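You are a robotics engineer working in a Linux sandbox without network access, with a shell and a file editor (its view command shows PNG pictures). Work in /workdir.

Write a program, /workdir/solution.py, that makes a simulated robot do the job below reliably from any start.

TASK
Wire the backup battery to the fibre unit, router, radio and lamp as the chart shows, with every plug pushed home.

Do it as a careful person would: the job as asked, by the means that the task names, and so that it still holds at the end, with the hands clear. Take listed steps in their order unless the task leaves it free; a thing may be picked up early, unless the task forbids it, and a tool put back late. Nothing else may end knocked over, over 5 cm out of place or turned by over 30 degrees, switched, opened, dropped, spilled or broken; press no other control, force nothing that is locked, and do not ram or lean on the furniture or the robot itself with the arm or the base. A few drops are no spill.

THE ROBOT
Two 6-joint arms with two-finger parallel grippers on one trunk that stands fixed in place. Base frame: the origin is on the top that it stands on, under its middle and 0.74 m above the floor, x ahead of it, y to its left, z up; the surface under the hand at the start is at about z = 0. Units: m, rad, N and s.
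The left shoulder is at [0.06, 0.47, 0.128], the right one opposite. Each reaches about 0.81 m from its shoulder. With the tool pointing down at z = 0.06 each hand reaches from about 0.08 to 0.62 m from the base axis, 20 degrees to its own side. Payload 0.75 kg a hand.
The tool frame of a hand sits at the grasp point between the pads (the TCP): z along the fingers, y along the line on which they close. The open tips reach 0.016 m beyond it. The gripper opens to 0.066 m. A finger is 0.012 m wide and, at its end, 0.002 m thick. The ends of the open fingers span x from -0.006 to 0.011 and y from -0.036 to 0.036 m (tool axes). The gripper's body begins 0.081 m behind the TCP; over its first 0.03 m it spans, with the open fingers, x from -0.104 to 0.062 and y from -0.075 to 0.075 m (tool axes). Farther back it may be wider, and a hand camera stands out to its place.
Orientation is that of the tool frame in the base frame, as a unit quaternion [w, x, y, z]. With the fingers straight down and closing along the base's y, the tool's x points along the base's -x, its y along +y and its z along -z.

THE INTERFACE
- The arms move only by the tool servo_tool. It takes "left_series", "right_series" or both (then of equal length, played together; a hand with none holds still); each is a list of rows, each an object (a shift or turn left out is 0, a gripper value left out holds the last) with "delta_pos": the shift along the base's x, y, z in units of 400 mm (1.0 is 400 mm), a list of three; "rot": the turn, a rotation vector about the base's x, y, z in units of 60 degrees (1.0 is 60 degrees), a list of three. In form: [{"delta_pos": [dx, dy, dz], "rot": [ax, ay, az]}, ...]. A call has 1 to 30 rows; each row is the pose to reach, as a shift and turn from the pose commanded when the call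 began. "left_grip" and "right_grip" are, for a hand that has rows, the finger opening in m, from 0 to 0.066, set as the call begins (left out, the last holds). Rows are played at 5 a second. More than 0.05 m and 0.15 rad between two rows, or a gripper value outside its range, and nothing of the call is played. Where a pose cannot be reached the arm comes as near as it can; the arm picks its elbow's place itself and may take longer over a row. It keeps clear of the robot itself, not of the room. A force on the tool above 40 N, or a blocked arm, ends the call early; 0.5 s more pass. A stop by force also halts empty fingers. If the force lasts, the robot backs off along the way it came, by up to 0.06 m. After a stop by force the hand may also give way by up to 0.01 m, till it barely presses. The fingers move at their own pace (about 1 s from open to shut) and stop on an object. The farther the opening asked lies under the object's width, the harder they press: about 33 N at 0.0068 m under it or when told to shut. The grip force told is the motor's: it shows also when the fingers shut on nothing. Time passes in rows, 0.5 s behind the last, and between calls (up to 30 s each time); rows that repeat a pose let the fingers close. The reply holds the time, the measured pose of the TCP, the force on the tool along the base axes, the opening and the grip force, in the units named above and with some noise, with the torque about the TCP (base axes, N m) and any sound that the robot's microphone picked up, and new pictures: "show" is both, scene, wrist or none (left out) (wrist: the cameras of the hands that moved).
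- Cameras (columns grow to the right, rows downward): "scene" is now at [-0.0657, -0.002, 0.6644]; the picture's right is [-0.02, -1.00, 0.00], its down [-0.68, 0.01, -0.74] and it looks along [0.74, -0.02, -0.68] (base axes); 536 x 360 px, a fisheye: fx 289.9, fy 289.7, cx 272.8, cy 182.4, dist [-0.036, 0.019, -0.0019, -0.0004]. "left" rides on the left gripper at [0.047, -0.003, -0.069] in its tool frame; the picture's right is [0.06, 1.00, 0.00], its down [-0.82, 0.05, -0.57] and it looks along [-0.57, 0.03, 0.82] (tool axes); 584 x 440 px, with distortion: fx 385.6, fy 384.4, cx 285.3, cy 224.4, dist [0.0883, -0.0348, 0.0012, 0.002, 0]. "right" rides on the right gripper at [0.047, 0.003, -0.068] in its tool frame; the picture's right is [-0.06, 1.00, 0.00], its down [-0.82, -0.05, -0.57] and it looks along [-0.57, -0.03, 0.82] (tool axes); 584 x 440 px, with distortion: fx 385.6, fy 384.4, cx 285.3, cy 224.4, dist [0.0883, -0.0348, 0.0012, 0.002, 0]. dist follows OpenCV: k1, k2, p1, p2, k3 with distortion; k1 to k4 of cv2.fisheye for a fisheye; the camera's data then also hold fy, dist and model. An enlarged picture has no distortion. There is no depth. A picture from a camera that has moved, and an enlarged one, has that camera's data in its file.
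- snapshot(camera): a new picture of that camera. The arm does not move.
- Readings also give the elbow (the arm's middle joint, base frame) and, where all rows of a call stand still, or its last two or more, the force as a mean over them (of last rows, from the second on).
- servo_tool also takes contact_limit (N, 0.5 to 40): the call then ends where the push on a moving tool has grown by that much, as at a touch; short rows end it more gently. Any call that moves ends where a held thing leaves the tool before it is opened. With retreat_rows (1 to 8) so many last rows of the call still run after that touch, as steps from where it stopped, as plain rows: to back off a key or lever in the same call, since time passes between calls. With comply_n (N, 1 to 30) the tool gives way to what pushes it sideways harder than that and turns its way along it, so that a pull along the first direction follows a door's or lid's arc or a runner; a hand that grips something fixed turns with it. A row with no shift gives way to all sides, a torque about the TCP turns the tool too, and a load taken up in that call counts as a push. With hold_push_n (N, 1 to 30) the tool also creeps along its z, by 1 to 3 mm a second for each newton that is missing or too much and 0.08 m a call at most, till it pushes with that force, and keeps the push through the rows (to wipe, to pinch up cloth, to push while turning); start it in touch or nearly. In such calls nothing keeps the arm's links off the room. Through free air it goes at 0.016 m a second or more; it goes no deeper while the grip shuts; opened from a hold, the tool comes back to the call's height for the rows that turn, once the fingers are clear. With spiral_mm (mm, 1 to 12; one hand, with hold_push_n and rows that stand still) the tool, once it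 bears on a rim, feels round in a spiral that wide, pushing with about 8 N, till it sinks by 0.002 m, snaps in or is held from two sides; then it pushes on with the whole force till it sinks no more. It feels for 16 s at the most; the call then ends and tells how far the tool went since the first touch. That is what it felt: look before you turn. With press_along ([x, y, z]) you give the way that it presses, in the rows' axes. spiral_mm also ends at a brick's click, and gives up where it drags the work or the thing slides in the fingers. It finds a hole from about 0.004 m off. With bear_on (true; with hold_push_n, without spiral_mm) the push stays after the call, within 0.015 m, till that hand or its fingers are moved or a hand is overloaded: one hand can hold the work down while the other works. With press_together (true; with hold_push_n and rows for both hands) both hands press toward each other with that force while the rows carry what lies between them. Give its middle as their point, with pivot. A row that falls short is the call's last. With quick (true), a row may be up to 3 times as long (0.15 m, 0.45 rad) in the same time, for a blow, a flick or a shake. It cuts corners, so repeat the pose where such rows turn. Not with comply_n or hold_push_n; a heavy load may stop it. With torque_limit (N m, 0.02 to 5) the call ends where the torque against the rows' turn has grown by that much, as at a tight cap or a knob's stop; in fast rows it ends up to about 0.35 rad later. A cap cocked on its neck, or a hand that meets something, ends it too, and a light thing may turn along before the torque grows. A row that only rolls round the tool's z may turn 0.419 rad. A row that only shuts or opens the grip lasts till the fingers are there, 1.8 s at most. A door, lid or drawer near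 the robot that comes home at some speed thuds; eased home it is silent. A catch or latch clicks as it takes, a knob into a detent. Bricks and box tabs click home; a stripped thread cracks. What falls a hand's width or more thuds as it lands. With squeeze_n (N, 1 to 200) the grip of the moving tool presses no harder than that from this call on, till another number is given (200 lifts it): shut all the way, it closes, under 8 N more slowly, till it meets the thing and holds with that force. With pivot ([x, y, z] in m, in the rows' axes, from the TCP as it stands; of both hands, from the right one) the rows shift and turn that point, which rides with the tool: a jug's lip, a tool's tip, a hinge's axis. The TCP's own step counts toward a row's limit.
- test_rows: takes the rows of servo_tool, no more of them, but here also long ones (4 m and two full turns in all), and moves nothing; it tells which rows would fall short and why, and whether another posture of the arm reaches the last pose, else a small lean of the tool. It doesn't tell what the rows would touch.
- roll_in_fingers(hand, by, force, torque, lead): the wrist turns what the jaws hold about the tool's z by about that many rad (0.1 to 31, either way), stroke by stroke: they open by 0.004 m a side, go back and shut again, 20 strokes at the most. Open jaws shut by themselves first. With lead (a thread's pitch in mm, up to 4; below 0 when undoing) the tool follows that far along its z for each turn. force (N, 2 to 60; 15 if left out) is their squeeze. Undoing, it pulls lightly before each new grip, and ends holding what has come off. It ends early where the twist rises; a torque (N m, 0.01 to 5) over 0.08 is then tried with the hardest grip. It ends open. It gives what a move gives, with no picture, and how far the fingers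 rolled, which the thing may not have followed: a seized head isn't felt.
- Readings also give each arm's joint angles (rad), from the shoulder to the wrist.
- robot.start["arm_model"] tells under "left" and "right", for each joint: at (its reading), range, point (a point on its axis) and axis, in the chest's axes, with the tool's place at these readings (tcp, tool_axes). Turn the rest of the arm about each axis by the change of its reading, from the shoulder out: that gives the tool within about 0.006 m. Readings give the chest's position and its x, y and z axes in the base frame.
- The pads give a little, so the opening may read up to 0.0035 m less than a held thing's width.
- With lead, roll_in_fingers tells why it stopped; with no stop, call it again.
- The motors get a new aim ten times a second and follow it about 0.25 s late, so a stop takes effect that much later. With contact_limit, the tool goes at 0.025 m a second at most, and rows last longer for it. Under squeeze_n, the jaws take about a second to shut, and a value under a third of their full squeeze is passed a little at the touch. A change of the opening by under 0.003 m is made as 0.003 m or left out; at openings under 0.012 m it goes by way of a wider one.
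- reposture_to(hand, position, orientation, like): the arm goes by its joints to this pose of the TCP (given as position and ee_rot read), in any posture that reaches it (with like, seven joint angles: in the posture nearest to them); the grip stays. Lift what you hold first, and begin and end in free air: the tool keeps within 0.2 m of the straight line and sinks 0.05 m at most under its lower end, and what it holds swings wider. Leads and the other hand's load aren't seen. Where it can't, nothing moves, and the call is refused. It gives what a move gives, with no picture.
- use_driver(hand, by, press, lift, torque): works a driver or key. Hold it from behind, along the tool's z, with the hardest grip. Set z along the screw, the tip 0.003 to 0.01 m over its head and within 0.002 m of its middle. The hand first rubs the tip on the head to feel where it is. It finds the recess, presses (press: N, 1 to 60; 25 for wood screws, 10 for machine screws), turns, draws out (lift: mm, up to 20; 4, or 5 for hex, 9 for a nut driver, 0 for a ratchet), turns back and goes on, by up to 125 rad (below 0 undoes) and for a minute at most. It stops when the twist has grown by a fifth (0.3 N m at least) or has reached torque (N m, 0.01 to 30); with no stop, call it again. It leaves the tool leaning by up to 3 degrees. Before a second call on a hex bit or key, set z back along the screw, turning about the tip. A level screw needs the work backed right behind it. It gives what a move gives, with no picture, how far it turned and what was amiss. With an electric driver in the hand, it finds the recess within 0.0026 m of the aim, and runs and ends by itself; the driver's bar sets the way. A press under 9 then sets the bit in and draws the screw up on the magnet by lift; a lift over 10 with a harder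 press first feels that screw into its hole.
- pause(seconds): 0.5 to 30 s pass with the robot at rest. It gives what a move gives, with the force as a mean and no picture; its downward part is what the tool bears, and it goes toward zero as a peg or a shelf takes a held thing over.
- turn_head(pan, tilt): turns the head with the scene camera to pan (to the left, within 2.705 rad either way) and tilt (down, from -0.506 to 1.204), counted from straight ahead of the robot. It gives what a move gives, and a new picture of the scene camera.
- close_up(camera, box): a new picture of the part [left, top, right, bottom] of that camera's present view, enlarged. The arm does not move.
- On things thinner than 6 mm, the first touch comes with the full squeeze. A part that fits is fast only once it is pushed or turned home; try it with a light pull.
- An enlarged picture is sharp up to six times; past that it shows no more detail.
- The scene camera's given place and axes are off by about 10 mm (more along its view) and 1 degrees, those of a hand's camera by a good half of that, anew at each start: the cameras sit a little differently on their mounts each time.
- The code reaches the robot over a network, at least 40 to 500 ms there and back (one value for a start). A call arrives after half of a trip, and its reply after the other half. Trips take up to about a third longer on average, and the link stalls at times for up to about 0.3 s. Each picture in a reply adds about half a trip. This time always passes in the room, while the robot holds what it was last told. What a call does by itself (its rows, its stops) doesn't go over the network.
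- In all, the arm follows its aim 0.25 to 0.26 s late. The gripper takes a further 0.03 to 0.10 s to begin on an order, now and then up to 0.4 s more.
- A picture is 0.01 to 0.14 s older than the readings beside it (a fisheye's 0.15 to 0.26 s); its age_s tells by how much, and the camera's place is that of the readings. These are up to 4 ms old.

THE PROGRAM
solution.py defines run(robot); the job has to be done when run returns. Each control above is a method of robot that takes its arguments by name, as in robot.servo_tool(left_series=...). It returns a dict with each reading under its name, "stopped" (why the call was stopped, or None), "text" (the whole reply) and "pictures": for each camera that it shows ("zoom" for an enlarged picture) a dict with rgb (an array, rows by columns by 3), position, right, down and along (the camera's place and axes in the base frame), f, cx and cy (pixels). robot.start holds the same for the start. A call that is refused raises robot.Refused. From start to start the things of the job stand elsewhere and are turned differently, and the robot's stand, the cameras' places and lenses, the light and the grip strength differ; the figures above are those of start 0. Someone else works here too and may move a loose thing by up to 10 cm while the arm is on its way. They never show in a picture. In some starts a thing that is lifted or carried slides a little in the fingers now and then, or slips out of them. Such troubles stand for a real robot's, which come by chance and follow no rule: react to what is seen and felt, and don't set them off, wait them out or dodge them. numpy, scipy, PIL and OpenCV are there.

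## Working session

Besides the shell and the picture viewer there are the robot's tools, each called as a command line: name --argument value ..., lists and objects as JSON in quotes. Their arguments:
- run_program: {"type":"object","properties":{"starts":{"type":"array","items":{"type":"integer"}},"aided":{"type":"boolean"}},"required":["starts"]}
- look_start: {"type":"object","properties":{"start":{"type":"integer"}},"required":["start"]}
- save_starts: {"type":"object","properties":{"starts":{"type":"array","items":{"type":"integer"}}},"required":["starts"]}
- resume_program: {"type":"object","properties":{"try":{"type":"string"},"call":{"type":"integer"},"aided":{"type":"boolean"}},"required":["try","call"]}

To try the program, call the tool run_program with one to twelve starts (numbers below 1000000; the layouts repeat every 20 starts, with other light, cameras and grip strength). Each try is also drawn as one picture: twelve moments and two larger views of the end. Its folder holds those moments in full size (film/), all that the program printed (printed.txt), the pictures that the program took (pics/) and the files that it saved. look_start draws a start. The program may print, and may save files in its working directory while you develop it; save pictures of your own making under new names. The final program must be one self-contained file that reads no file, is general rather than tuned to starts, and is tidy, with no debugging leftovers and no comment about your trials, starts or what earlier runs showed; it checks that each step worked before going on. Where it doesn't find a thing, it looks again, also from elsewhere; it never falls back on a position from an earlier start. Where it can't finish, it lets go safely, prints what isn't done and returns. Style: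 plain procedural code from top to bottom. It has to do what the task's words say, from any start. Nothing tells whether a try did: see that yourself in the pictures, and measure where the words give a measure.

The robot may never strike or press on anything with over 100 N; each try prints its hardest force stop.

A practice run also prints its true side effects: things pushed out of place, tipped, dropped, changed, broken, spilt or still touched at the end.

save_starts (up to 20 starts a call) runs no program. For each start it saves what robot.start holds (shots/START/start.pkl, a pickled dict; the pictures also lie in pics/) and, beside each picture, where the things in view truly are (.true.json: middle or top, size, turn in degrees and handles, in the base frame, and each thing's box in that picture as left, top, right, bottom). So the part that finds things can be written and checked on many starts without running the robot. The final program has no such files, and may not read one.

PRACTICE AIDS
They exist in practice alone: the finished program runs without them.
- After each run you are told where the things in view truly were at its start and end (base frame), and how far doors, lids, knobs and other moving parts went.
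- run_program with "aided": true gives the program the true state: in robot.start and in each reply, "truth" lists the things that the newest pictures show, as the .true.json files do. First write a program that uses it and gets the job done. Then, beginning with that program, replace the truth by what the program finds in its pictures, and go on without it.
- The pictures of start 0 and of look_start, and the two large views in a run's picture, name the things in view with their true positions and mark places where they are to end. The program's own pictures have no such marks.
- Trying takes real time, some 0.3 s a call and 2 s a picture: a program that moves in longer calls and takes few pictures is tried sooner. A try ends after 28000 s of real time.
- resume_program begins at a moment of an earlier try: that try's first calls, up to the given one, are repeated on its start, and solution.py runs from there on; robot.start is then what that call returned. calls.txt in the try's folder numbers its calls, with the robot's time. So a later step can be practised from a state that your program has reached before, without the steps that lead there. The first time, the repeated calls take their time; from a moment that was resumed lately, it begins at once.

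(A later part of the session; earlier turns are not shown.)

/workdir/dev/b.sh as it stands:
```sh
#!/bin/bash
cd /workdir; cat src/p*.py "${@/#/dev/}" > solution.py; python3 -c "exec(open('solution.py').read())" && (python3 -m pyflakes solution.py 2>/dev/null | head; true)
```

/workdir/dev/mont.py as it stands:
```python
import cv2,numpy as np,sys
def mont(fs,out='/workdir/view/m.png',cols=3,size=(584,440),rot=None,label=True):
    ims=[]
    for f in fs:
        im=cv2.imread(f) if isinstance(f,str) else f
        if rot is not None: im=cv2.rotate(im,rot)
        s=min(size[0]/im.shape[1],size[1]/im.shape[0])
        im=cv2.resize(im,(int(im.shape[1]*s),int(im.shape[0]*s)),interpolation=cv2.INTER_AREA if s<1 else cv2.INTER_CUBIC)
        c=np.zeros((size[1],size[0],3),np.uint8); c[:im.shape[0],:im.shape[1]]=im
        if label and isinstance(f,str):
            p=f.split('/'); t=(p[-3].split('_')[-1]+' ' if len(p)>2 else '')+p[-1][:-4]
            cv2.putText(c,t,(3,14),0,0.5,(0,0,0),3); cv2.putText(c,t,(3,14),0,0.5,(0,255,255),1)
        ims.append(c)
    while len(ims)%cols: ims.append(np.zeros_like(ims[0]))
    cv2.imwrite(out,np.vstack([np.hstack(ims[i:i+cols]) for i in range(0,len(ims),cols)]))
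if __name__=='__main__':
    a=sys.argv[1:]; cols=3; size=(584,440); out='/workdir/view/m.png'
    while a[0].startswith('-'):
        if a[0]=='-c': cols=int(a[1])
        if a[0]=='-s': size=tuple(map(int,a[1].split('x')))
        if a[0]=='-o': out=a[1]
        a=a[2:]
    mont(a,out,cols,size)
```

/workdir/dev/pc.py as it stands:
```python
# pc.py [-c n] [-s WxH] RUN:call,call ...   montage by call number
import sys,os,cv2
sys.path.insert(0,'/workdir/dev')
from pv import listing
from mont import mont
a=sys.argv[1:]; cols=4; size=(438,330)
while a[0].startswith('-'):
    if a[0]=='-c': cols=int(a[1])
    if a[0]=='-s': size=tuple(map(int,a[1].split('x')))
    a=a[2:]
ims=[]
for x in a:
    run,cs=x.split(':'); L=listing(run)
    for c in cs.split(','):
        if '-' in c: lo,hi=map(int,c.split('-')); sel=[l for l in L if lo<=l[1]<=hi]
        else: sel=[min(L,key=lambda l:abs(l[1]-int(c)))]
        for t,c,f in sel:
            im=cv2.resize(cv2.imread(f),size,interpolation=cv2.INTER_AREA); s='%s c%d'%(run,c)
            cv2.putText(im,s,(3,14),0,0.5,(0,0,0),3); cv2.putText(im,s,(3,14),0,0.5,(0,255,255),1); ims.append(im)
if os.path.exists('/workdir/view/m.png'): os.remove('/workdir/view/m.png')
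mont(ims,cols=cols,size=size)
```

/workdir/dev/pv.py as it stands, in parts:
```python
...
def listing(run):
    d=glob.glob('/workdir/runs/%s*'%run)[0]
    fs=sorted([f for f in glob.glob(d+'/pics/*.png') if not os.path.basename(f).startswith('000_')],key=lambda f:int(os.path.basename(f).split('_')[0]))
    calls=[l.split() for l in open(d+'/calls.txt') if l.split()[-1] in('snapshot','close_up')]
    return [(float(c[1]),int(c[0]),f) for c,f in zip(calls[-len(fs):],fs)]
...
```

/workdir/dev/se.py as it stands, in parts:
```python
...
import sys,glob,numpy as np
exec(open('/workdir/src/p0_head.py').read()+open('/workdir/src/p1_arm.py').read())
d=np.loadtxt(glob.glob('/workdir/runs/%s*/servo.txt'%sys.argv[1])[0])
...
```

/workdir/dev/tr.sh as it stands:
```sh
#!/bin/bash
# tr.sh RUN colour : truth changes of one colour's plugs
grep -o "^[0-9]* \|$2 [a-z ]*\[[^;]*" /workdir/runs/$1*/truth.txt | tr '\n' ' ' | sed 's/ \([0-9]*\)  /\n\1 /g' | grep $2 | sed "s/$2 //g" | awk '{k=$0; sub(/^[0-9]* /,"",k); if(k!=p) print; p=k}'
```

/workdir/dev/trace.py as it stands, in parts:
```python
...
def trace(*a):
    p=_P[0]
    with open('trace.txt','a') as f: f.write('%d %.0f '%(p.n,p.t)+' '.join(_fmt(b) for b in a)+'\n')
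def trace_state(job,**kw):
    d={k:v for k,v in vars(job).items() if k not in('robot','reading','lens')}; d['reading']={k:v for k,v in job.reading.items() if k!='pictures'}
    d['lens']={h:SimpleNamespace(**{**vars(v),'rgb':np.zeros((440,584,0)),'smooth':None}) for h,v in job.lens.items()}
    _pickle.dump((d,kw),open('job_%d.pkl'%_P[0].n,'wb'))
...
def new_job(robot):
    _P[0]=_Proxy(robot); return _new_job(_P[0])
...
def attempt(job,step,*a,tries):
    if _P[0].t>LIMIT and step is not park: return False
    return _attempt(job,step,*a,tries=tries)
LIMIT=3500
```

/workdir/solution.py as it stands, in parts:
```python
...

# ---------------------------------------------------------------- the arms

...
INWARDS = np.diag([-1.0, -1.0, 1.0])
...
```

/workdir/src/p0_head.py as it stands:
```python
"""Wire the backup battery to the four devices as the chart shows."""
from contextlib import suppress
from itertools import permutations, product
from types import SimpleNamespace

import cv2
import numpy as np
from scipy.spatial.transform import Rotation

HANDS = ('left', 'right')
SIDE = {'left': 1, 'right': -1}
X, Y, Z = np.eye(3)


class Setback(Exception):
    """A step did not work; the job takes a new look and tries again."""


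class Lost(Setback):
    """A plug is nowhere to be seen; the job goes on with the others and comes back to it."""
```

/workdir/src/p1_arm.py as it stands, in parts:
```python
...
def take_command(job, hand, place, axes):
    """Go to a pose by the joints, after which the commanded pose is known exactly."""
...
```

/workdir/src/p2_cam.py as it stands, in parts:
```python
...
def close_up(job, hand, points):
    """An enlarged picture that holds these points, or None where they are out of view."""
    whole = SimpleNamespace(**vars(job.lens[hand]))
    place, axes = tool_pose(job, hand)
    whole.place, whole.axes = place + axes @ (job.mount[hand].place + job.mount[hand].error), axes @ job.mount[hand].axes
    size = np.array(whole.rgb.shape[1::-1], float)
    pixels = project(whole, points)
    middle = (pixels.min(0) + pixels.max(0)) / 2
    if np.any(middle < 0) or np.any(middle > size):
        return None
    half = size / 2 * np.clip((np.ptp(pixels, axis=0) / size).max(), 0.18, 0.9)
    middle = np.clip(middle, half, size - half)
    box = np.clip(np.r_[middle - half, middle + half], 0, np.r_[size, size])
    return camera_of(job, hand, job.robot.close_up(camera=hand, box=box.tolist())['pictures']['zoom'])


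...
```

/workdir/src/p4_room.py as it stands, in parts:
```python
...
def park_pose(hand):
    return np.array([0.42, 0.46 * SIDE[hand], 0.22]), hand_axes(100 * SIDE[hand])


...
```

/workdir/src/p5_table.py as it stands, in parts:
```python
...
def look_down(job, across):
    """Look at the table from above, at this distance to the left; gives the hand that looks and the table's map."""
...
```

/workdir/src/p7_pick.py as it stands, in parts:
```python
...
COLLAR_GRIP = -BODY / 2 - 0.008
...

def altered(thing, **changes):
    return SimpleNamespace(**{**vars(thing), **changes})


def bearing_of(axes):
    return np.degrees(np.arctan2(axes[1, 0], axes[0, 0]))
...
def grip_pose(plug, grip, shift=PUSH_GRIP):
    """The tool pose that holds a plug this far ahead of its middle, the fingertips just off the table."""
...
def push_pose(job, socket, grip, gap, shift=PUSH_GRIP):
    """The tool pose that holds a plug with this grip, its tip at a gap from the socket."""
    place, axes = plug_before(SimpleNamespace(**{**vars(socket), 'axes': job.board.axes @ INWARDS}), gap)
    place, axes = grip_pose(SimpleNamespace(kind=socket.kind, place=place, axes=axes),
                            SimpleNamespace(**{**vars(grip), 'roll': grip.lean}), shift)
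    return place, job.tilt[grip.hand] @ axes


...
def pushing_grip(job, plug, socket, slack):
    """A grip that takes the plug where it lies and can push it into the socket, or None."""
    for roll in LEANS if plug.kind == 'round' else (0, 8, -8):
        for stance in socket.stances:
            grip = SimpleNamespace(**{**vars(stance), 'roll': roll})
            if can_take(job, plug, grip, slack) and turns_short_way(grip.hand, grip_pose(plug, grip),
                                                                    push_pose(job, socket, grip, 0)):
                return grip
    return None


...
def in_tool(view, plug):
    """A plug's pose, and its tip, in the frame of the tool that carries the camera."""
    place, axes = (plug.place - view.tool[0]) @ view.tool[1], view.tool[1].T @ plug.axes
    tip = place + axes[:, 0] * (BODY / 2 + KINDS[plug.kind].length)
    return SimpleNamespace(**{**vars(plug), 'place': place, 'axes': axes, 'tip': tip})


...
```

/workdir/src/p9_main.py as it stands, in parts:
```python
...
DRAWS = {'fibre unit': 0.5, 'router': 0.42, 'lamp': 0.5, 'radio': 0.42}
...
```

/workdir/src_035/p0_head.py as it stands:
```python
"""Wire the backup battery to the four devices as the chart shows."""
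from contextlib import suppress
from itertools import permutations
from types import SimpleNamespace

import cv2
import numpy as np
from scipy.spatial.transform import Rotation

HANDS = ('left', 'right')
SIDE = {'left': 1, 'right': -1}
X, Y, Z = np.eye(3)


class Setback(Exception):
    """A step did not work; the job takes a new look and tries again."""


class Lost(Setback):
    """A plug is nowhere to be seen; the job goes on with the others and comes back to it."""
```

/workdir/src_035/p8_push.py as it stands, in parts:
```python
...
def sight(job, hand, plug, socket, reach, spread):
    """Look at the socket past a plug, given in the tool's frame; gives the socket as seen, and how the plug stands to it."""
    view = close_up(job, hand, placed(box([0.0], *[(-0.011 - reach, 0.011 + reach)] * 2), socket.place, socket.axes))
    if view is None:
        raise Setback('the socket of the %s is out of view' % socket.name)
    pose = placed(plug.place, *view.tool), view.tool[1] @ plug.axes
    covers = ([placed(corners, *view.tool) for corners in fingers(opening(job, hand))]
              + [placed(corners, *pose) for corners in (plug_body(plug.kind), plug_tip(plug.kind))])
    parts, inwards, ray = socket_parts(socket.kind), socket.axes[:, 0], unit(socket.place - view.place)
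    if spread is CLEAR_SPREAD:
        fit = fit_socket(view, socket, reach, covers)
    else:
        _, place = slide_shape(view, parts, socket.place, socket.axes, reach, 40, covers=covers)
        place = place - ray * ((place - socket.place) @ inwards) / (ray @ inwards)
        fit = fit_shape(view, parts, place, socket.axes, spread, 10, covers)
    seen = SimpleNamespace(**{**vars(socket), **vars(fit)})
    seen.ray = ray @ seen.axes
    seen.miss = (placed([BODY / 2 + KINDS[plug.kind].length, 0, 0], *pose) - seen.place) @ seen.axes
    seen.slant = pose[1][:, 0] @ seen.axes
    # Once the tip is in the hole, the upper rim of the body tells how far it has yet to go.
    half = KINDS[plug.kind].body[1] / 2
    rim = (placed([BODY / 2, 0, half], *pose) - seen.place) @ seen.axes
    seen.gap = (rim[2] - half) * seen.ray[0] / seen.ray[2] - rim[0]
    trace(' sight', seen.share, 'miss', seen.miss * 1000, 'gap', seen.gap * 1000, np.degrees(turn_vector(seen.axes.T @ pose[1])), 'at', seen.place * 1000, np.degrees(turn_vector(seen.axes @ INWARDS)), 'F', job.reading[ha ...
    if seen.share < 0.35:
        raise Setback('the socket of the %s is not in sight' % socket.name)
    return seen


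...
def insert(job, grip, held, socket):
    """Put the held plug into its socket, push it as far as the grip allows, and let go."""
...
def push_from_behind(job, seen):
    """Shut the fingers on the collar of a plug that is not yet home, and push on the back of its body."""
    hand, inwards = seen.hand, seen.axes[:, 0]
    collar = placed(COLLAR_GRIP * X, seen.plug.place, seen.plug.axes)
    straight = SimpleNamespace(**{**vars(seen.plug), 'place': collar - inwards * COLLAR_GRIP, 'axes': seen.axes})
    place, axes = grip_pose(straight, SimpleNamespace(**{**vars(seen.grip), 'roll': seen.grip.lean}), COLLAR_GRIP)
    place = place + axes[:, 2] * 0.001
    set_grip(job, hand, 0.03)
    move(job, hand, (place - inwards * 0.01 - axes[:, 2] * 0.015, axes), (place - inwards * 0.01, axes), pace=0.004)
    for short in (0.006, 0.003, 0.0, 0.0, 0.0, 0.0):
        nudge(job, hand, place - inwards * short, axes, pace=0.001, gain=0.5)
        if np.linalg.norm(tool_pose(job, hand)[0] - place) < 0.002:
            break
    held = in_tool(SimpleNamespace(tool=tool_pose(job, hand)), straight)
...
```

```bash
cd /workdir && cat > dev/sm.sh <<'E'
#!/bin/bash
# short summary of a run's trace
for d in /workdir/runs/$1*; do echo "## $d"; grep -a "== connect\|SETBACK\| shift \| pick \| inspect \|behind end\|press stopped\|tip over$2" $d/trace.txt | sed -E "s/\{'hand': '(.)[a-z]*', 'facing': ([0-9]+), 'pitch': (-?[0-9]+), 'roll': (-?[0-9.]+)[^}]*\}/\1 f\2 p\3 r\4/; s/stopped in row.*\):/:/; s/(0\.[0-9]{3})[0-9]/\1/g" | cut -c1-130; done
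E
dev/sm.sh 040; dev/tr.sh 040 white
```

```text
## /workdir/runs/040_start20
135 290 == connect USB A 290.4
145 310 shift [0.519 0.134 0.014] -82.95 to [0.398 0.081 0.005] -145 l f0 p0 r0
149 320 pick white flat l f0 p0 r0 [0.515 0.140 0.014] -81.31 0.000 [0 0] [0 0]
156 333 tip over [0.398 0.141 0.005] 90 30 -1
163 352 == connect USB A 351.6
174 381 shift [0.357 0.092 0.008] -77.01 to [0.398 0.081 0.005] -120 l f0 p0 r0
178 392 pick white flat l f0 p0 r-20 [0.354 0.098 0.005] -75.74 0.000 [0 0] [0 0]
185 405 tip over [0.503 0.171 0.005] 90 -60 1
192 425 == connect USB A 425.4
198 440 shift [0.533 0.138 0.014] -131 to [0.398 0.081 0.005] -95 l f0 p-10 r0
202 449 pick white flat l f0 p10 r0 [0.529 0.142 0.015] -130 0.000 [0 0] [0 0]
209 463 SETBACK there is no room to tip the white plug over
213 470 == connect USB A 470.2
219 484 shift [0.536 0.137 0.013] -129.5 to [0.398 0.081 0.005] -145 l f0 p0 r0
223 493 pick white flat l f0 p0 r10 [0.534 0.145 0.004] -127.8 0.008 [0 0] [0 0]
230 506 tip over [0.473 0.156 0.005] 120 -30 1
237 526 == connect USB A 525.9
246 544 shift [0.510 0.094 0.013] -134.5 to [0.398 0.081 0.005] -120 l f0 p0 r0
250 553 pick white flat l f0 p0 r10 [0.505 0.100 0.014] -133.6 0.008 [0 0] [0 0]
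257 566 SETBACK there is no room to tip the white plug over
264 583 == connect radio 582.6
269 590 shift [0.403 0.403 0.012] -167.9 to [0.428 0.174 0.005] -145 l f0 p0 r0
274 602 pick white small l f0 p0 r0 [0.396 0.408 0.013] -167.5 -0.009 [0 0] [0 0]
281 615 tip over [0.428 0.204 0.005] 120 0 1
288 635 == connect radio 634.9
294 647 shift [0.452 0.180 0.012] -108.9 to [0.428 0.174 0.005] -120 l f0 p0 r0
298 657 pick white small l f0 p0 r0 [0.448 0.186 0.008] -108.1 -0.009 [0 0] [0 0]
305 671 tip over [0.428 0.174 0.005] 90 60 -1
312 690 == connect radio 689.5
320 714 shift [0.433 0.157 0.010] -35.95 to [0.428 0.174 0.005] -95 l f180 p0 r0
324 721 pick white small l f180 p0 r0 [0.429 0.163 0.003] -35.5 -0.009 [0 0] [0 0]
331 736 tip over [0.533 0.309 0.005] 120 0 -1
339 758 == connect radio 757.5
347 774 pick white small l f180 p26 r0 [0.542 0.310 0.012] -41.58 -0.005 [0 0] [0 0]
353 785 SETBACK the fingers missed the white plug
357 792 == connect radio 792.1
363 804 shift [0.545 0.295 0.017] -46.36 to [0.428 0.174 0.005] -145 l f0 p0 r0
369 824 pick white small l f0 p0 r0 [0.542 0.302 0.010] -45.4 0.004 [0 0] [0 0]
136  flat [0.513, 0.148, 0.009] y-34 t90 h17 small flat [0.417, 0.407, 0.009] y74 t90 h17
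137 flat [0.513, 0.148, 0.009] y-34 t90 h17 small flat [0.417, 0.407, 0.009] y74 t90 h17
155 flat [0.515, 0.148, 0.009] y8 t90 h17 small flat [0.417, 0.407, 0.009] y74 t90 h17
156 flat [0.516, 0.145, 0.046] y22 t90 h17 small flat [0.416, 0.406, 0.009] y13 t90 h17
157 flat [0.397, 0.148, 0.123] y106 t93 h20 small flat [0.397, 0.41, 0.009] y-110 t90 h17
158 flat [0.398, 0.146, 0.152] y40 t91 h12 small flat [0.393, 0.415, 0.009] y-116 t90 h17
159 flat [0.398, 0.144, 0.04] y42 t93 h21 small flat [0.393, 0.415, 0.009] y-108 t90 h17
160 flat [0.397, 0.144, 0.016] y42 t93 h20 small flat [0.393, 0.415, 0.009] y-102 t90 h17
161 flat [0.354, 0.104, 0.009] y-14 t90 h17 small flat [0.393, 0.416, 0.009] y-111 t90 h17
184 flat [0.356, 0.104, 0.01] y14 t90 h20 small flat [0.393, 0.416, 0.009] y-104 t90 h17
185 flat [0.379, 0.104, 0.046] y14 t90 h20 small flat [0.393, 0.416, 0.009] y-107 t90 h17
186 flat [0.506, 0.178, 0.126] y31 t98 h24 small flat [0.392, 0.418, 0.009] y-77 t90 h17
187 flat [0.506, 0.171, 0.149] y102 t104 h25 small flat [0.393, 0.417, 0.009] y-123 t90 h17
188 flat [0.51, 0.17, 0.041] y122 t96 h22 small flat [0.393, 0.415, 0.009] y-139 t90 h17
189 flat [0.512, 0.169, 0.021] y123 t96 h24 small flat [0.393, 0.415, 0.009] y-148 t90 h17
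190 flat [0.529, 0.151, 0.009] y-168 t90 h17 small flat [0.393, 0.415, 0.009] y-114 t90 h17
208 flat [0.529, 0.151, 0.009] y-40 t90 h17 small flat [0.393, 0.415, 0.009] y-114 t90 h17
209 flat [0.531, 0.151, 0.048] y-45 t90 h18 small flat [0.393, 0.415, 0.009] y-106 t90 h17
210 flat [0.532, 0.151, 0.009] y-59 t90 h17 small flat [0.394, 0.415, 0.009] y-111 t90 h17
211 flat [0.532, 0.151, 0.009] y-124 t90 h17 small flat [0.394, 0.415, 0.009] y-111 t90 h17
229 flat [0.534, 0.149, 0.009] y140 t90 h18 small flat [0.394, 0.415, 0.009] y-120 t90 h17
230 flat [0.536, 0.149, 0.041] y138 t90 h18 small flat [0.394, 0.415, 0.009] y-109 t90 h17
231 flat [0.48, 0.162, 0.127] y18 t101 h26 small flat [0.394, 0.415, 0.009] y-82 t90 h17
232 flat [0.483, 0.163, 0.147] y88 t95 h16 small flat [0.395, 0.412, 0.009] y-146 t90 h17
233 flat [0.482, 0.162, 0.04] y98 t97 h23 small flat [0.396, 0.41, 0.009] y-140 t90 h17
234 flat [0.482, 0.161, 0.019] y98 t97 h25 small flat [0.396, 0.409, 0.009] y-147 t90 h17
235 flat [0.507, 0.107, 0.009] y-172 t90 h17 small flat [0.396, 0.409, 0.009] y-115 t90 h17
256 flat [0.509, 0.105, 0.009] y138 t90 h19 small flat [0.396, 0.409, 0.009] y-120 t90 h17
257 flat [0.507, 0.105, 0.045] y136 t90 h18 small flat [0.396, 0.409, 0.009] y-117 t90 h17
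258 flat [0.507, 0.104, 0.009] y136 t90 h19 small flat [0.396, 0.409, 0.009] y-118 t90 h17
259 flat [0.508, 0.103, 0.009] y-153 t90 h17 small flat [0.396, 0.409, 0.009] y-114 t90 h17
280 flat [0.508, 0.103, 0.009] y-147 t90 h17 small flat [0.396, 0.409, 0.009] y-79 t90 h17
281 flat [0.508, 0.103, 0.009] y-82 t90 h17 small flat [0.399, 0.409, 0.047] y-70 t90 h17
282 flat [0.518, 0.093, 0.005] y-41 t90 h11 small flat [0.421, 0.207, 0.12] y-177 t93 h20
283 flat [0.515, 0.086, 0.006] y-65 t91 h11 small flat [0.43, 0.202, 0.155] y-85 t91 h17
284 flat [0.515, 0.085, 0.005] y-69 t90 h11 small flat [0.428, 0.197, 0.036] y-80 t92 h20
285 flat [0.515, 0.085, 0.005] y-69 t90 h11 small flat [0.428, 0.196, 0.016] y-80 t91 h19
286 flat [0.515, 0.084, 0.006] y-71 t90 h12 small flat [0.447, 0.194, 0.009] y-34 t90 h17
304 flat [0.515, 0.084, 0.006] y-71 t90 h12 small flat [0.449, 0.194, 0.009] y163 t90 h17
305 flat [0.515, 0.084, 0.005] y-71 t90 h11 small flat [0.451, 0.195, 0.045] y156 t90 h18
306 flat [0.531, 0.068, 0.005] y-17 t90 h11 small flat [0.432, 0.175, 0.124] y163 t89 h18
307 flat [0.532, 0.067, 0.005] y-13 t90 h11 small flat [0.433, 0.175, 0.151] y-136 t91 h11
308 flat [0.532, 0.067, 0.005] y-13 t90 h11 small flat [0.432, 0.171, 0.037] y-135 t92 h21
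309 flat [0.533, 0.066, 0.005] y-11 t90 h11 small flat [0.431, 0.171, 0.015] y-136 t92 h20
310 flat [0.525, 0.065, 0.009] y-95 t90 h17 small flat [0.427, 0.17, 0.009] y28 t90 h17
330 flat [0.525, 0.065, 0.009] y-97 t90 h17 small flat [0.426, 0.17, 0.009] y53 t90 h17
331 flat [0.525, 0.065, 0.009] y-29 t90 h17 small flat [0.427, 0.169, 0.045] y-57 t90 h17
332 flat [0.54, 0.064, 0.005] y3 t90 h11 small flat [0.542, 0.305, 0.119] y-62 t92 h18
333 flat [0.54, 0.101, 0.005] y-13 t90 h11 small flat [0.551, 0.315, 0.149] y50 t86 h16
334 flat [0.54, 0.101, 0.005] y-13 t90 h11 small flat [0.545, 0.314, 0.032] y52 t91 h19
335 flat [0.54, 0.101, 0.005] y-13 t90 h11 small flat [0.544, 0.314, 0.031] y52 t91 h19
336 flat [0.54, 0.101, 0.005] y-13 t90 h11 small flat [0.545, 0.315, 0.01] y53 t90 h19
337 flat [0.54, 0.101, 0.005] y-13 t90 h11 small flat [0.541, 0.311, 0.01] y47 t90 h19
353 flat [0.54, 0.101, 0.005] y-13 t90 h11 small flat [0.542, 0.311, 0.009] y-169 t88 h19
354 flat [0.54, 0.101, 0.005] y-13 t90 h11 small flat [0.543, 0.311, 0.009] y-165 t88 h18
355 flat [0.54, 0.101, 0.005] y-13 t90 h11 small flat [0.538, 0.307, 0.01] y44 t90 h20
356 flat [0.54, 0.101, 0.005] y-13 t90 h11 small flat [0.538, 0.306, 0.01] y44 t90 h20
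375 flat [0.54, 0.101, 0.005] y-13 t90 h11 small flat [0.539, 0.307, 0.01] y45 t90 h20
376 flat [0.54, 0.101, 0.005] y-13 t90 h11 small flat [0.539, 0.307, 0.047] y44 t90 h20
377 flat [0.539, 0.097, 0.005] y-6 t90 h11 small flat [0.557, 0.269, 0.056] y-57 t92 h21
378 flat [0.527, 0.074, 0.005] y-61 t90 h11 small flat [0.435, 0.184, 0.023] y-56 t91 h20
379 flat [0.527, 0.074, 0.005] y-61 t90 h11 small flat [0.436, 0.184, 0.01] y-55 t90 h20
380 flat [0.527, 0.074, 0.005] y-61 t90 h11 small flat [0.435, 0.188, 0.01] y-48 t90 h19
387 flat [0.527, 0.074, 0.005] y-61 t90 h11 small flat [0.435, 0.188, 0.01] y-48 t90 h19 
```

```bash
cd /workdir && python3 - <<'E'
import sys; sys.path.insert(0,'dev')
from pv import listing
print([c for t,c,f in listing('040_start20') if 'zoom' not in f])
E
python3 dev/pc.py -c 4 -s 460x346 040_start20:139,166,194,240,266,291,315,342 ; cp view/m.png view/m1.png; ls runs/040_start20/film
```

```text
[139, 142, 145, 148, 168, 171, 174, 177, 195, 198, 201, 216, 219, 222, 240, 243, 246, 249, 264, 266, 269, 273, 291, 294, 297, 317, 320, 323, 342, 346, 360, 363, 368]
00_290s.png
01_323s.png
02_362s.png
03_386s.png
04_436s.png
05_489s.png
06_550s.png
07_611s.png
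08_680s.png
09_719s.png
10_800s.png
11_864s.png
```

View /workdir/view/m1.png

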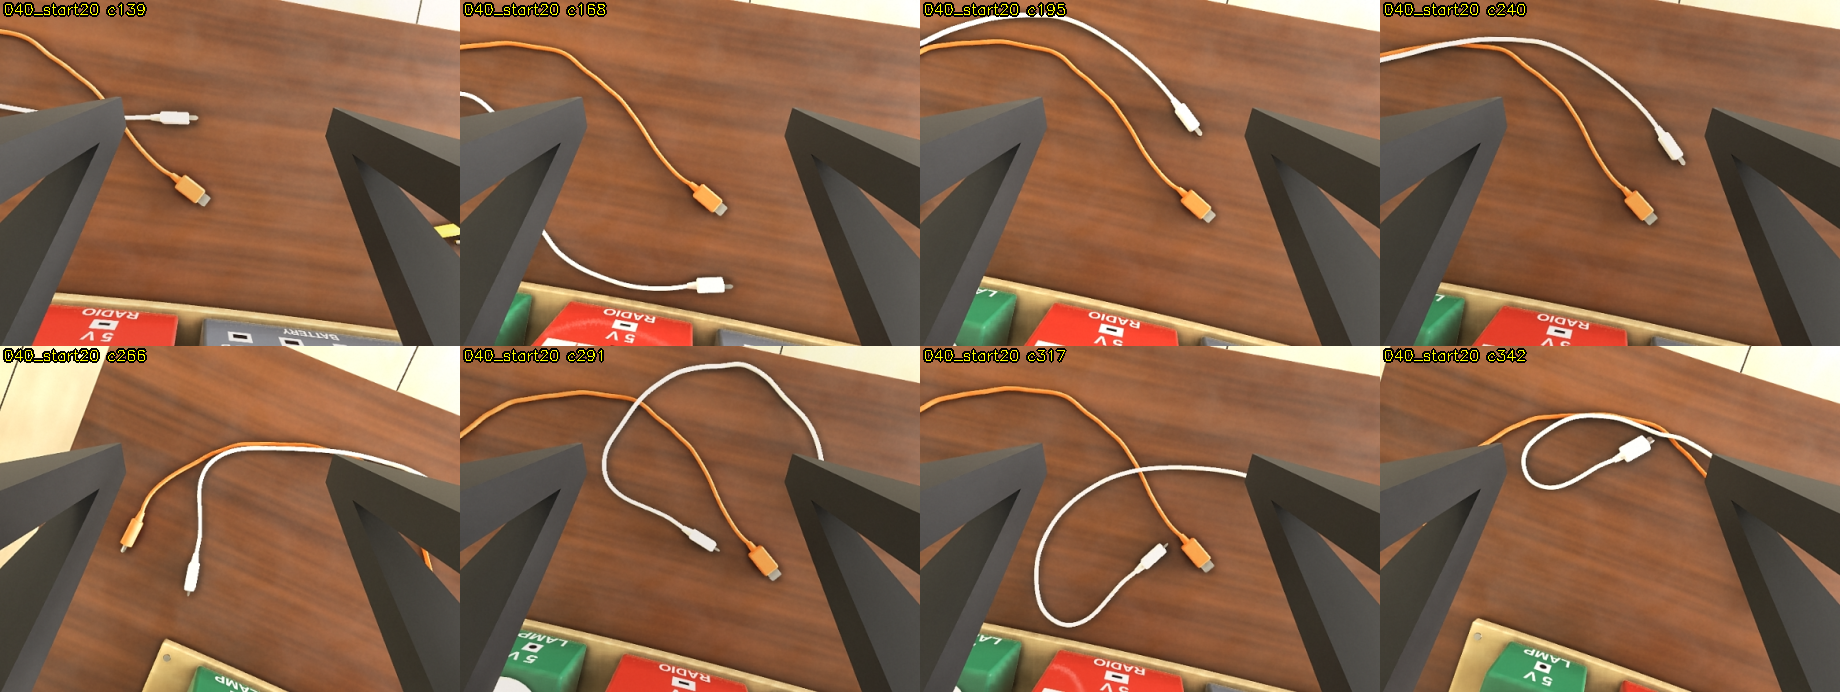

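View /workdir/runs/040_start20/film.png

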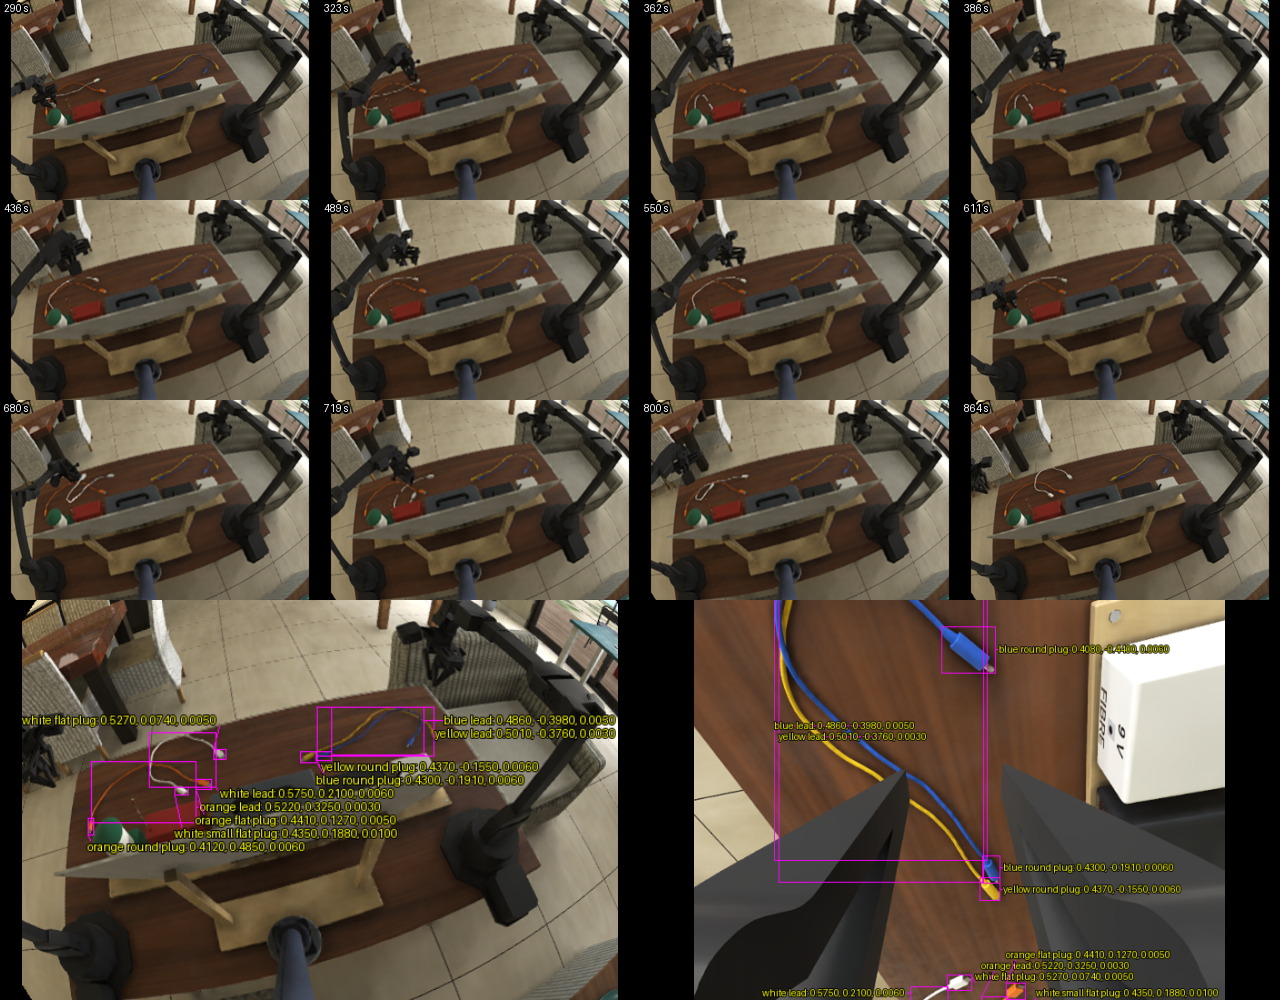

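```bash
cd /workdir && cat > dev/driver.py <<'E'
def run(robot):
    job = new_job(robot)
    for hand in HANDS:
        take_command(job, hand, *park_pose(hand))
    if attempt(job, survey, tries=2):
        trace_state(job)
        for name in DRAWS:
            attempt(job, draw_aside, job.sockets[name], tries=3)
            trace_state(job)
        for across in (0.42, 0.2, 0.0, -0.2, -0.42):
            hand, table = look_down(job, job.board.place[1] + across)
            trace('final look', across)
    for hand in HANDS:
        attempt(job, park, hand, tries=1)
E
bash dev/b.sh trace.py driver.py
```

```text
(no output)
```

run_program --starts '[20,21,22,23,24,25,26,27,28,29]'

```text
start 20: the program ran to its end; ended at 339 s after 159 calls; force stops 0; side effects: none; picture: runs/041_start20/film.png
truly, at the start (base frame, m): yellow lead middle [0.447, -0.094, 0.003]; yellow round plug middle [0.478, 0.149, 0.006], turned 7.0 degrees; yellow round plug middle [0.386, -0.333, 0.006], turned 170.0 degrees; blue lead middle [0.4, -0.004, 0.004]; blue round plug middle [0.407, 0.242, 0.006], turned 3.0 degrees; blue round plug middle [0.424, -0.248, 0.006], turned -162.0 degrees; white lead middle [0.516, -0.017, 0.003]; white flat plug middle [0.485, -0.26, 0.005], turned 173.0 degrees; white small flat plug middle [0.548, 0.226, 0.005], turned -7.0 degrees; orange lead middle [0.457, 0.096, 0.003]; orange flat plug middle [0.377, -0.128, 0.005], turned 148.0 degrees; orange round plug middle [0.499, 0.335, 0.006], turned -14.0 degrees
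truly, at the end (base frame, m): yellow lead middle [0.502, -0.378, 0.003]; yellow round plug middle [0.445, -0.154, 0.006], turned 13.0 degrees; blue lead middle [0.427, -0.242, 0.005]; blue round plug middle [0.445, 0.004, 0.006], turned 167.0 degrees; blue round plug middle [0.389, -0.481, 0.006], turned -30.0 degrees; white lead middle [0.538, 0.258, 0.003]; white flat plug middle [0.498, 0.044, 0.005], turned 156.0 degrees; white small flat plug middle [0.404, 0.398, 0.005], turned 94.0 degrees; orange lead middle [0.521, 0.326, 0.003]; orange flat plug middle [0.451, 0.115, 0.005], turned 153.0 degrees; orange round plug middle [0.415, 0.479, 0.006], turned 94.0 degrees

start 21: the program ran to its end; ended at 384 s after 169 calls; force stops 0; side effects: none; picture: runs/041_start21/film.png
truly, at the start (base frame, m): yellow lead middle [0.362, 0.115, 0.003]; yellow round plug middle [0.373, 0.361, 0.006], turned -2.0 degrees; yellow round plug middle [0.352, -0.13, 0.006], turned 178.0 degrees; blue lead middle [0.425, 0.135, 0.003]; blue round plug middle [0.458, 0.378, 0.006], turned -8.0 degrees; blue round plug middle [0.391, -0.109, 0.006], turned 172.0 degrees; white lead middle [0.482, 0.179, 0.003]; white flat plug middle [0.423, -0.055, 0.005], turned 164.0 degrees; white small flat plug middle [0.516, 0.419, 0.005], turned -9.0 degrees; orange lead middle [0.442, -0.065, 0.004]; orange flat plug middle [0.477, -0.303, 0.005], turned -179.0 degrees; orange round plug middle [0.367, 0.168, 0.006], turned 20.0 degrees
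truly, at the end (base frame, m): yellow lead middle [0.487, -0.346, 0.003]; yellow round plug middle [0.393, -0.138, 0.006], turned 30.0 degrees; yellow round plug middle [0.416, -0.478, 0.006], turned 68.0 degrees; blue lead middle [0.499, -0.039, 0.004]; blue round plug middle [0.5, 0.205, 0.008], turned 17.0 degrees; blue round plug middle [0.453, -0.281, 0.007], turned 160.0 degrees; white lead middle [0.513, 0.324, 0.003]; white flat plug middle [0.465, 0.108, 0.005], turned -180.0 degrees; white small flat plug middle [0.415, 0.449, 0.005], turned 104.0 degrees; orange lead middle [0.534, 0.38, 0.003]; orange flat plug middle [0.499, 0.155, 0.005], turned 161.0 degrees; orange round plug middle [0.412, 0.531, 0.006], turned 96.0 degrees

start 22: the program ran to its end; ended at 373 s after 164 calls; force stops 0; side effects: none; picture: runs/041_start22/film.png
truly, at the start (base frame, m): yellow lead middle [0.389, -0.006, 0.003]; yellow round plug middle [0.445, 0.233, 0.006], turned -14.0 degrees; yellow round plug middle [0.351, -0.249, 0.006], turned 171.0 degrees; blue lead middle [0.4, 0.02, 0.004]; blue round plug middle [0.385, -0.208, 0.006], turned 152.0 degrees; white lead middle [0.56, -0.055, 0.003]; white flat plug middle [0.547, -0.3, 0.005], turned 177.0 degrees; white small flat plug middle [0.573, 0.189, 0.005], turned -3.0 degrees; orange lead middle [0.471, -0.139, 0.003]; orange flat plug middle [0.497, -0.379, 0.005], turned 180.0 degrees; orange round plug middle [0.478, 0.097, 0.006], turned -14.0 degrees
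truly, at the end (base frame, m): yellow lead middle [0.495, -0.447, 0.003]; yellow round plug middle [0.42, -0.235, 0.006], turned 20.0 degrees; yellow round plug middle [0.409, -0.579, 0.006], turned 82.0 degrees; blue lead middle [0.539, -0.403, 0.004]; blue round plug middle [0.489, -0.197, 0.006], turned 27.0 degrees; blue round plug middle [0.409, -0.493, 0.006], turned 81.0 degrees; white lead middle [0.544, 0.194, 0.003]; white flat plug middle [0.539, -0.034, 0.005], turned 171.0 degrees; white small flat plug middle [0.405, 0.345, 0.005], turned 91.0 degrees; orange lead middle [0.531, 0.274, 0.003]; orange flat plug middle [0.479, 0.057, 0.005], turned 157.0 degrees; orange round plug middle [0.413, 0.429, 0.006], turned 91.0 degrees

start 23: the program ran to its end; ended at 332 s after 165 calls; force stops 0; side effects: none; picture: runs/041_start23/film.png
truly, at the start (base frame, m): yellow lead middle [0.427, -0.039, 0.003]; yellow round plug middle [0.381, 0.201, 0.006], turned 11.0 degrees; yellow round plug middle [0.477, -0.28, 0.007], turned -169.0 degrees; blue lead middle [0.526, 0.119, 0.003]; blue round plug middle [0.542, 0.364, 0.006], turned -5.0 degrees; blue round plug middle [0.504, -0.125, 0.006], turned 172.0 degrees; white lead middle [0.49, -0.087, 0.002]; white flat plug middle [0.428, -0.321, 0.005], turned 163.0 degrees; white small flat plug middle [0.576, 0.135, 0.005], turned -22.0 degrees; orange lead middle [0.448, 0.103, 0.003]; orange flat plug middle [0.468, -0.141, 0.005], turned -175.0 degrees; orange round plug middle [0.427, 0.348, 0.006], turned 5.0 degrees
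truly, at the end (base frame, m): yellow lead middle [0.496, -0.039, 0.003]; yellow round plug middle [0.489, 0.204, 0.007], turned 20.0 degrees; yellow round plug middle [0.464, -0.284, 0.006], turned 164.0 degrees; blue lead middle [0.498, -0.021, 0.004]; blue round plug middle [0.495, 0.223, 0.007], turned 17.0 degrees; blue round plug middle [0.452, -0.263, 0.006], turned 163.0 degrees; white lead middle [0.543, 0.36, 0.003]; white flat plug middle [0.487, 0.157, 0.006], turned 155.0 degrees; white small flat plug middle [0.42, 0.452, 0.005], turned 119.0 degrees; orange lead middle [0.525, 0.379, 0.002]; orange flat plug middle [0.447, 0.18, 0.005], turned 149.0 degrees; orange round plug middle [0.413, 0.53, 0.006], turned 90.0 degrees

start 24: the program ran to its end; ended at 356 s after 169 calls; force stops 0; side effects: none; picture: runs/041_start24/film.png
truly, at the start (base frame, m): yellow lead middle [0.344, 0.04, 0.004]; yellow round plug middle [0.351, 0.283, 0.006], turned -8.0 degrees; yellow round plug middle [0.315, -0.199, 0.006], turned 165.0 degrees; blue lead middle [0.494, 0.003, 0.003]; blue round plug middle [0.578, 0.229, 0.006], turned -31.0 degrees; blue round plug middle [0.458, -0.24, 0.006], turned 174.0 degrees; white lead middle [0.538, 0.033, 0.003]; white flat plug middle [0.523, -0.201, 0.005], turned 165.0 degrees; white small flat plug middle [0.531, 0.268, 0.005], turned -13.0 degrees; orange lead middle [0.336, 0.113, 0.003]; orange flat plug middle [0.378, -0.128, 0.006], turned -160.0 degrees; orange round plug middle [0.324, 0.356, 0.006], turned -4.0 degrees
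truly, at the end (base frame, m): yellow lead middle [0.403, -0.082, 0.003]; yellow round plug middle [0.451, 0.157, 0.006], turned -24.0 degrees; yellow round plug middle [0.376, -0.327, 0.006], turned 163.0 degrees; blue lead middle [0.515, -0.308, 0.004]; blue round plug middle [0.569, -0.127, 0.006], turned 15.0 degrees; blue round plug middle [0.354, -0.28, 0.008], turned 51.0 degrees; white lead middle [0.511, 0.266, 0.003]; white flat plug middle [0.505, 0.043, 0.005], turned 167.0 degrees; white small flat plug middle [0.365, 0.404, 0.005], turned 94.0 degrees; orange lead middle [0.47, 0.332, 0.003]; orange flat plug middle [0.448, 0.106, 0.007], turned -164.0 degrees; orange round plug middle [0.37, 0.486, 0.006], turned 102.0 degrees

start 25: the program ran to its end; ended at 339 s after 162 calls; force stops 0; side effects: none; picture: runs/041_start25/film.png
truly, at the start (base frame, m): yellow lead middle [0.406, -0.082, 0.003]; yellow round plug middle [0.427, 0.163, 0.006], turned -6.0 degrees; yellow round plug middle [0.379, -0.325, 0.006], turned 175.0 degrees; blue lead middle [0.394, -0.098, 0.003]; blue round plug middle [0.441, -0.325, 0.006], turned 173.0 degrees; white lead middle [0.485, 0.011, 0.003]; white flat plug middle [0.498, -0.234, 0.005], turned -177.0 degrees; white small flat plug middle [0.471, 0.254, 0.005], turned 3.0 degrees; orange lead middle [0.36, 0.006, 0.003]; orange flat plug middle [0.332, -0.239, 0.005], turned 176.0 degrees; orange round plug middle [0.361, 0.252, 0.006], turned 10.0 degrees
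truly, at the end (base frame, m): yellow lead middle [0.496, -0.419, 0.003]; yellow round plug middle [0.448, -0.186, 0.006], turned 15.0 degrees; yellow round plug middle [0.416, -0.583, 0.006], turned 73.0 degrees; blue lead middle [0.435, -0.156, 0.003]; blue round plug middle [0.446, 0.091, 0.006], turned 1.0 degrees; blue round plug middle [0.419, -0.402, 0.006], turned 174.0 degrees; white lead middle [0.518, 0.196, 0.003]; white flat plug middle [0.493, -0.037, 0.005], turned -179.0 degrees; white small flat plug middle [0.416, 0.348, 0.005], turned 102.0 degrees; orange lead middle [0.516, 0.256, 0.006]; orange flat plug middle [0.432, 0.058, 0.009], turned 140.0 degrees; orange round plug middle [0.416, 0.426, 0.006], turned 88.0 degrees

start 26: the program ran to its end; ended at 321 s after 159 calls; force stops 0; side effects: none; picture: runs/041_start26/film.png
truly, at the start (base frame, m): yellow lead middle [0.392, -0.022, 0.003]; yellow round plug middle [0.417, 0.222, 0.007], turned -1.0 degrees; yellow round plug middle [0.364, -0.267, 0.006], turned 174.0 degrees; blue lead middle [0.468, -0.048, 0.003]; blue round plug middle [0.494, 0.196, 0.006], turned -6.0 degrees; blue round plug middle [0.442, -0.293, 0.006], turned 174.0 degrees; white lead middle [0.55, 0.086, 0.003]; white flat plug middle [0.565, -0.159, 0.005], turned -176.0 degrees; white small flat plug middle [0.536, 0.33, 0.005], turned 4.0 degrees; orange lead middle [0.414, 0.138, 0.003]; orange flat plug middle [0.444, -0.105, 0.005], turned -173.0 degrees; orange round plug middle [0.384, 0.382, 0.006], turned 7.0 degrees
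truly, at the end (base frame, m): yellow lead middle [0.512, -0.312, 0.003]; yellow round plug middle [0.44, -0.095, 0.007], turned 35.0 degrees; yellow round plug middle [0.414, -0.471, 0.006], turned 82.0 degrees; blue lead middle [0.506, -0.255, 0.004]; blue round plug middle [0.472, -0.03, 0.006], turned 6.0 degrees; blue round plug middle [0.416, -0.391, 0.006], turned 81.0 degrees; white lead middle [0.554, 0.307, 0.003]; white flat plug middle [0.538, 0.085, 0.005], turned 164.0 degrees; white small flat plug middle [0.413, 0.452, 0.005], turned 92.0 degrees; orange lead middle [0.507, 0.385, 0.003]; orange flat plug middle [0.44, 0.166, 0.005], turned 161.0 degrees

start 27: the program ran to its end; ended at 339 s after 158 calls; force stops 0; side effects: none; picture: runs/041_start27/film.png
truly, at the start (base frame, m): yellow lead middle [0.418, -0.036, 0.003]; yellow round plug middle [0.376, 0.206, 0.006], turned 13.0 degrees; yellow round plug middle [0.455, -0.279, 0.006], turned -171.0 degrees; blue lead middle [0.478, 0.002, 0.003]; blue round plug middle [0.387, 0.231, 0.006], turned 31.0 degrees; blue round plug middle [0.54, -0.235, 0.006], turned -166.0 degrees; white lead middle [0.562, 0.078, 0.003]; white flat plug middle [0.559, -0.167, 0.005], turned 179.0 degrees; white small flat plug middle [0.566, 0.322, 0.005], turned -1.0 degrees; orange lead middle [0.452, 0.184, 0.003]; orange flat plug middle [0.496, -0.058, 0.006], turned -169.0 degrees; orange round plug middle [0.405, 0.425, 0.006], turned 11.0 degrees
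truly, at the end (base frame, m): yellow lead middle [0.52, -0.336, 0.003]; yellow round plug middle [0.444, -0.128, 0.006], turned 38.0 degrees; yellow round plug middle [0.412, -0.473, 0.006], turned 86.0 degrees; blue lead middle [0.485, 0.02, 0.008]; blue round plug middle [0.46, -0.225, 0.006], turned 163.0 degrees; white lead middle [0.549, 0.307, 0.003]; white flat plug middle [0.544, 0.082, 0.005], turned 166.0 degrees; white small flat plug middle [0.405, 0.45, 0.005], turned 96.0 degrees; orange lead middle [0.519, 0.388, 0.004]; orange flat plug middle [0.499, 0.158, 0.006], turned 178.0 degrees; orange round plug middle [0.402, 0.557, 0.006], turned 86.0 degrees

start 28: the program ran to its end; ended at 311 s after 160 calls; force stops 0; side effects: none; picture: runs/041_start28/film.png
truly, at the start (base frame, m): yellow lead middle [0.359, -0.054, 0.003]; yellow round plug middle [0.369, 0.192, 0.006], turned -2.0 degrees; yellow round plug middle [0.35, -0.3, 0.006], turned 178.0 degrees; blue lead middle [0.409, -0.092, 0.003]; blue round plug middle [0.426, 0.153, 0.006], turned -4.0 degrees; blue round plug middle [0.392, -0.337, 0.006], turned 176.0 degrees; white lead middle [0.488, -0.021, 0.003]; white flat plug middle [0.534, -0.261, 0.005], turned -168.0 degrees; white small flat plug middle [0.435, 0.216, 0.005], turned 8.0 degrees; orange lead middle [0.497, 0.161, 0.003]; orange flat plug middle [0.422, -0.06, 0.005], turned 155.0 degrees; orange round plug middle [0.489, 0.401, 0.006], turned 9.0 degrees
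truly, at the end (base frame, m): yellow lead middle [0.505, -0.339, 0.003]; yellow round plug middle [0.399, -0.149, 0.007], turned 52.0 degrees; yellow round plug middle [0.412, -0.474, 0.006], turned 78.0 degrees; blue lead middle [0.48, -0.274, 0.004]; blue round plug middle [0.395, -0.064, 0.006], turned 21.0 degrees; blue round plug middle [0.413, -0.409, 0.006], turned 72.0 degrees; white lead middle [0.52, 0.336, 0.004]; white flat plug middle [0.5, 0.111, 0.005], turned -172.0 degrees; white small flat plug middle [0.413, 0.452, 0.005], turned 111.0 degrees; orange lead middle [0.509, 0.379, 0.003]; orange flat plug middle [0.38, 0.289, 0.005], turned 82.0 degrees; orange round plug middle [0.411, 0.533, 0.006], turned 80.0 degrees

start 29: the program ran to its end; ended at 373 s after 161 calls; force stops 0; side effects: none; picture: runs/041_start29/film.png
truly, at the start (base frame, m): yellow lead middle [0.358, -0.08, 0.003]; yellow round plug middle [0.368, 0.166, 0.006], turned -2.0 degrees; yellow round plug middle [0.348, -0.325, 0.006], turned 178.0 degrees; blue lead middle [0.393, 0.135, 0.003]; blue round plug middle [0.433, 0.377, 0.006], turned -9.0 degrees; blue round plug middle [0.35, -0.107, 0.006], turned 168.0 degrees; white lead middle [0.463, 0.078, 0.003]; white flat plug middle [0.574, -0.139, 0.005], turned -151.0 degrees; white small flat plug middle [0.393, 0.305, 0.006], turned 13.0 degrees; orange lead middle [0.464, -0.026, 0.003]; orange flat plug middle [0.493, -0.27, 0.005], turned -174.0 degrees; orange round plug middle [0.43, 0.217, 0.006], turned 12.0 degrees
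truly, at the end (base frame, m): yellow lead middle [0.487, -0.314, 0.003]; yellow round plug middle [0.397, -0.1, 0.006], turned 35.0 degrees; yellow round plug middle [0.413, -0.473, 0.006], turned 77.0 degrees; blue lead middle [0.499, -0.007, 0.006]; blue round plug middle [0.503, 0.238, 0.008], turned 11.0 degrees; blue round plug middle [0.464, -0.25, 0.006], turned 158.0 degrees; white lead middle [0.45, 0.351, 0.003]; white flat plug middle [0.542, 0.164, 0.006], turned -160.0 degrees; white small flat plug middle [0.405, 0.515, 0.006], turned 73.0 degrees; orange lead middle [0.541, 0.38, 0.003]; orange flat plug middle [0.512, 0.16, 0.006], turned 162.0 degrees; orange round plug middle [0.409, 0.533, 0.006], turned 89.0 degrees
```

```bash
cd /workdir && python3 - <<'E'
def sub(f,a,b):
    s=open(f).read(); assert s.count(a)==1,(f,a,s.count(a)); open(f,'w').write(s.replace(a,b))
f='src/p7_pick.py'
sub(f,"""def altered(thing, **changes):
    return SimpleNamespace(**{**vars(thing), **changes})


""","")
sub('src/p0_head.py',"""# ---------------------------------------------------------------- the arms""" if False else '''class Lost(Setback):
    """A plug is nowhere to be seen; the job goes on with the others and comes back to it."""
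''','''class Lost(Setback):
    """A plug is nowhere to be seen; the job goes on with the others and comes back to it."""


def altered(thing, **changes):
    return SimpleNamespace(**{**vars(thing), **changes})
''')
sub(f,"SimpleNamespace(**{**vars(socket), 'axes': job.board.axes @ INWARDS})","altered(socket, axes=job.board.axes @ INWARDS)")
sub(f,"""grip_pose(SimpleNamespace(kind=socket.kind, place=place, axes=axes),
                            SimpleNamespace(**{**vars(grip), 'roll': grip.lean}), shift)""","grip_pose(altered(socket, place=place, axes=axes), altered(grip, roll=grip.lean), shift)")
sub(f,"SimpleNamespace(**{**vars(stance), 'roll': roll})","altered(stance, roll=roll)")
sub(f,"SimpleNamespace(**{**vars(plug), 'place': place, 'axes': axes, 'tip': tip})","altered(plug, place=place, axes=axes, tip=tip)")
f='src/p8_push.py'
sub(f,"SimpleNamespace(**{**vars(socket), **vars(fit)})","altered(socket, **vars(fit))")
sub(f,"SimpleNamespace(**{**vars(seen.plug), 'place': collar - inwards * COLLAR_GRIP, 'axes': seen.axes})","altered(seen.plug, place=collar - inwards * COLLAR_GRIP, axes=seen.axes)")
sub(f,"SimpleNamespace(**{**vars(seen.grip), 'roll': seen.grip.lean})","altered(seen.grip, roll=seen.grip.lean)")
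sub('src/p2_cam.py',"SimpleNamespace(**vars(job.lens[hand]))","altered(job.lens[hand])")
E
sed -i 's/LIMIT=3500/LIMIT=2600/' dev/trace.py; bash dev/b.sh trace.py; rm -rf src_042; cp -r src src_042; grep -c . solution.py
```

```text
1272
```

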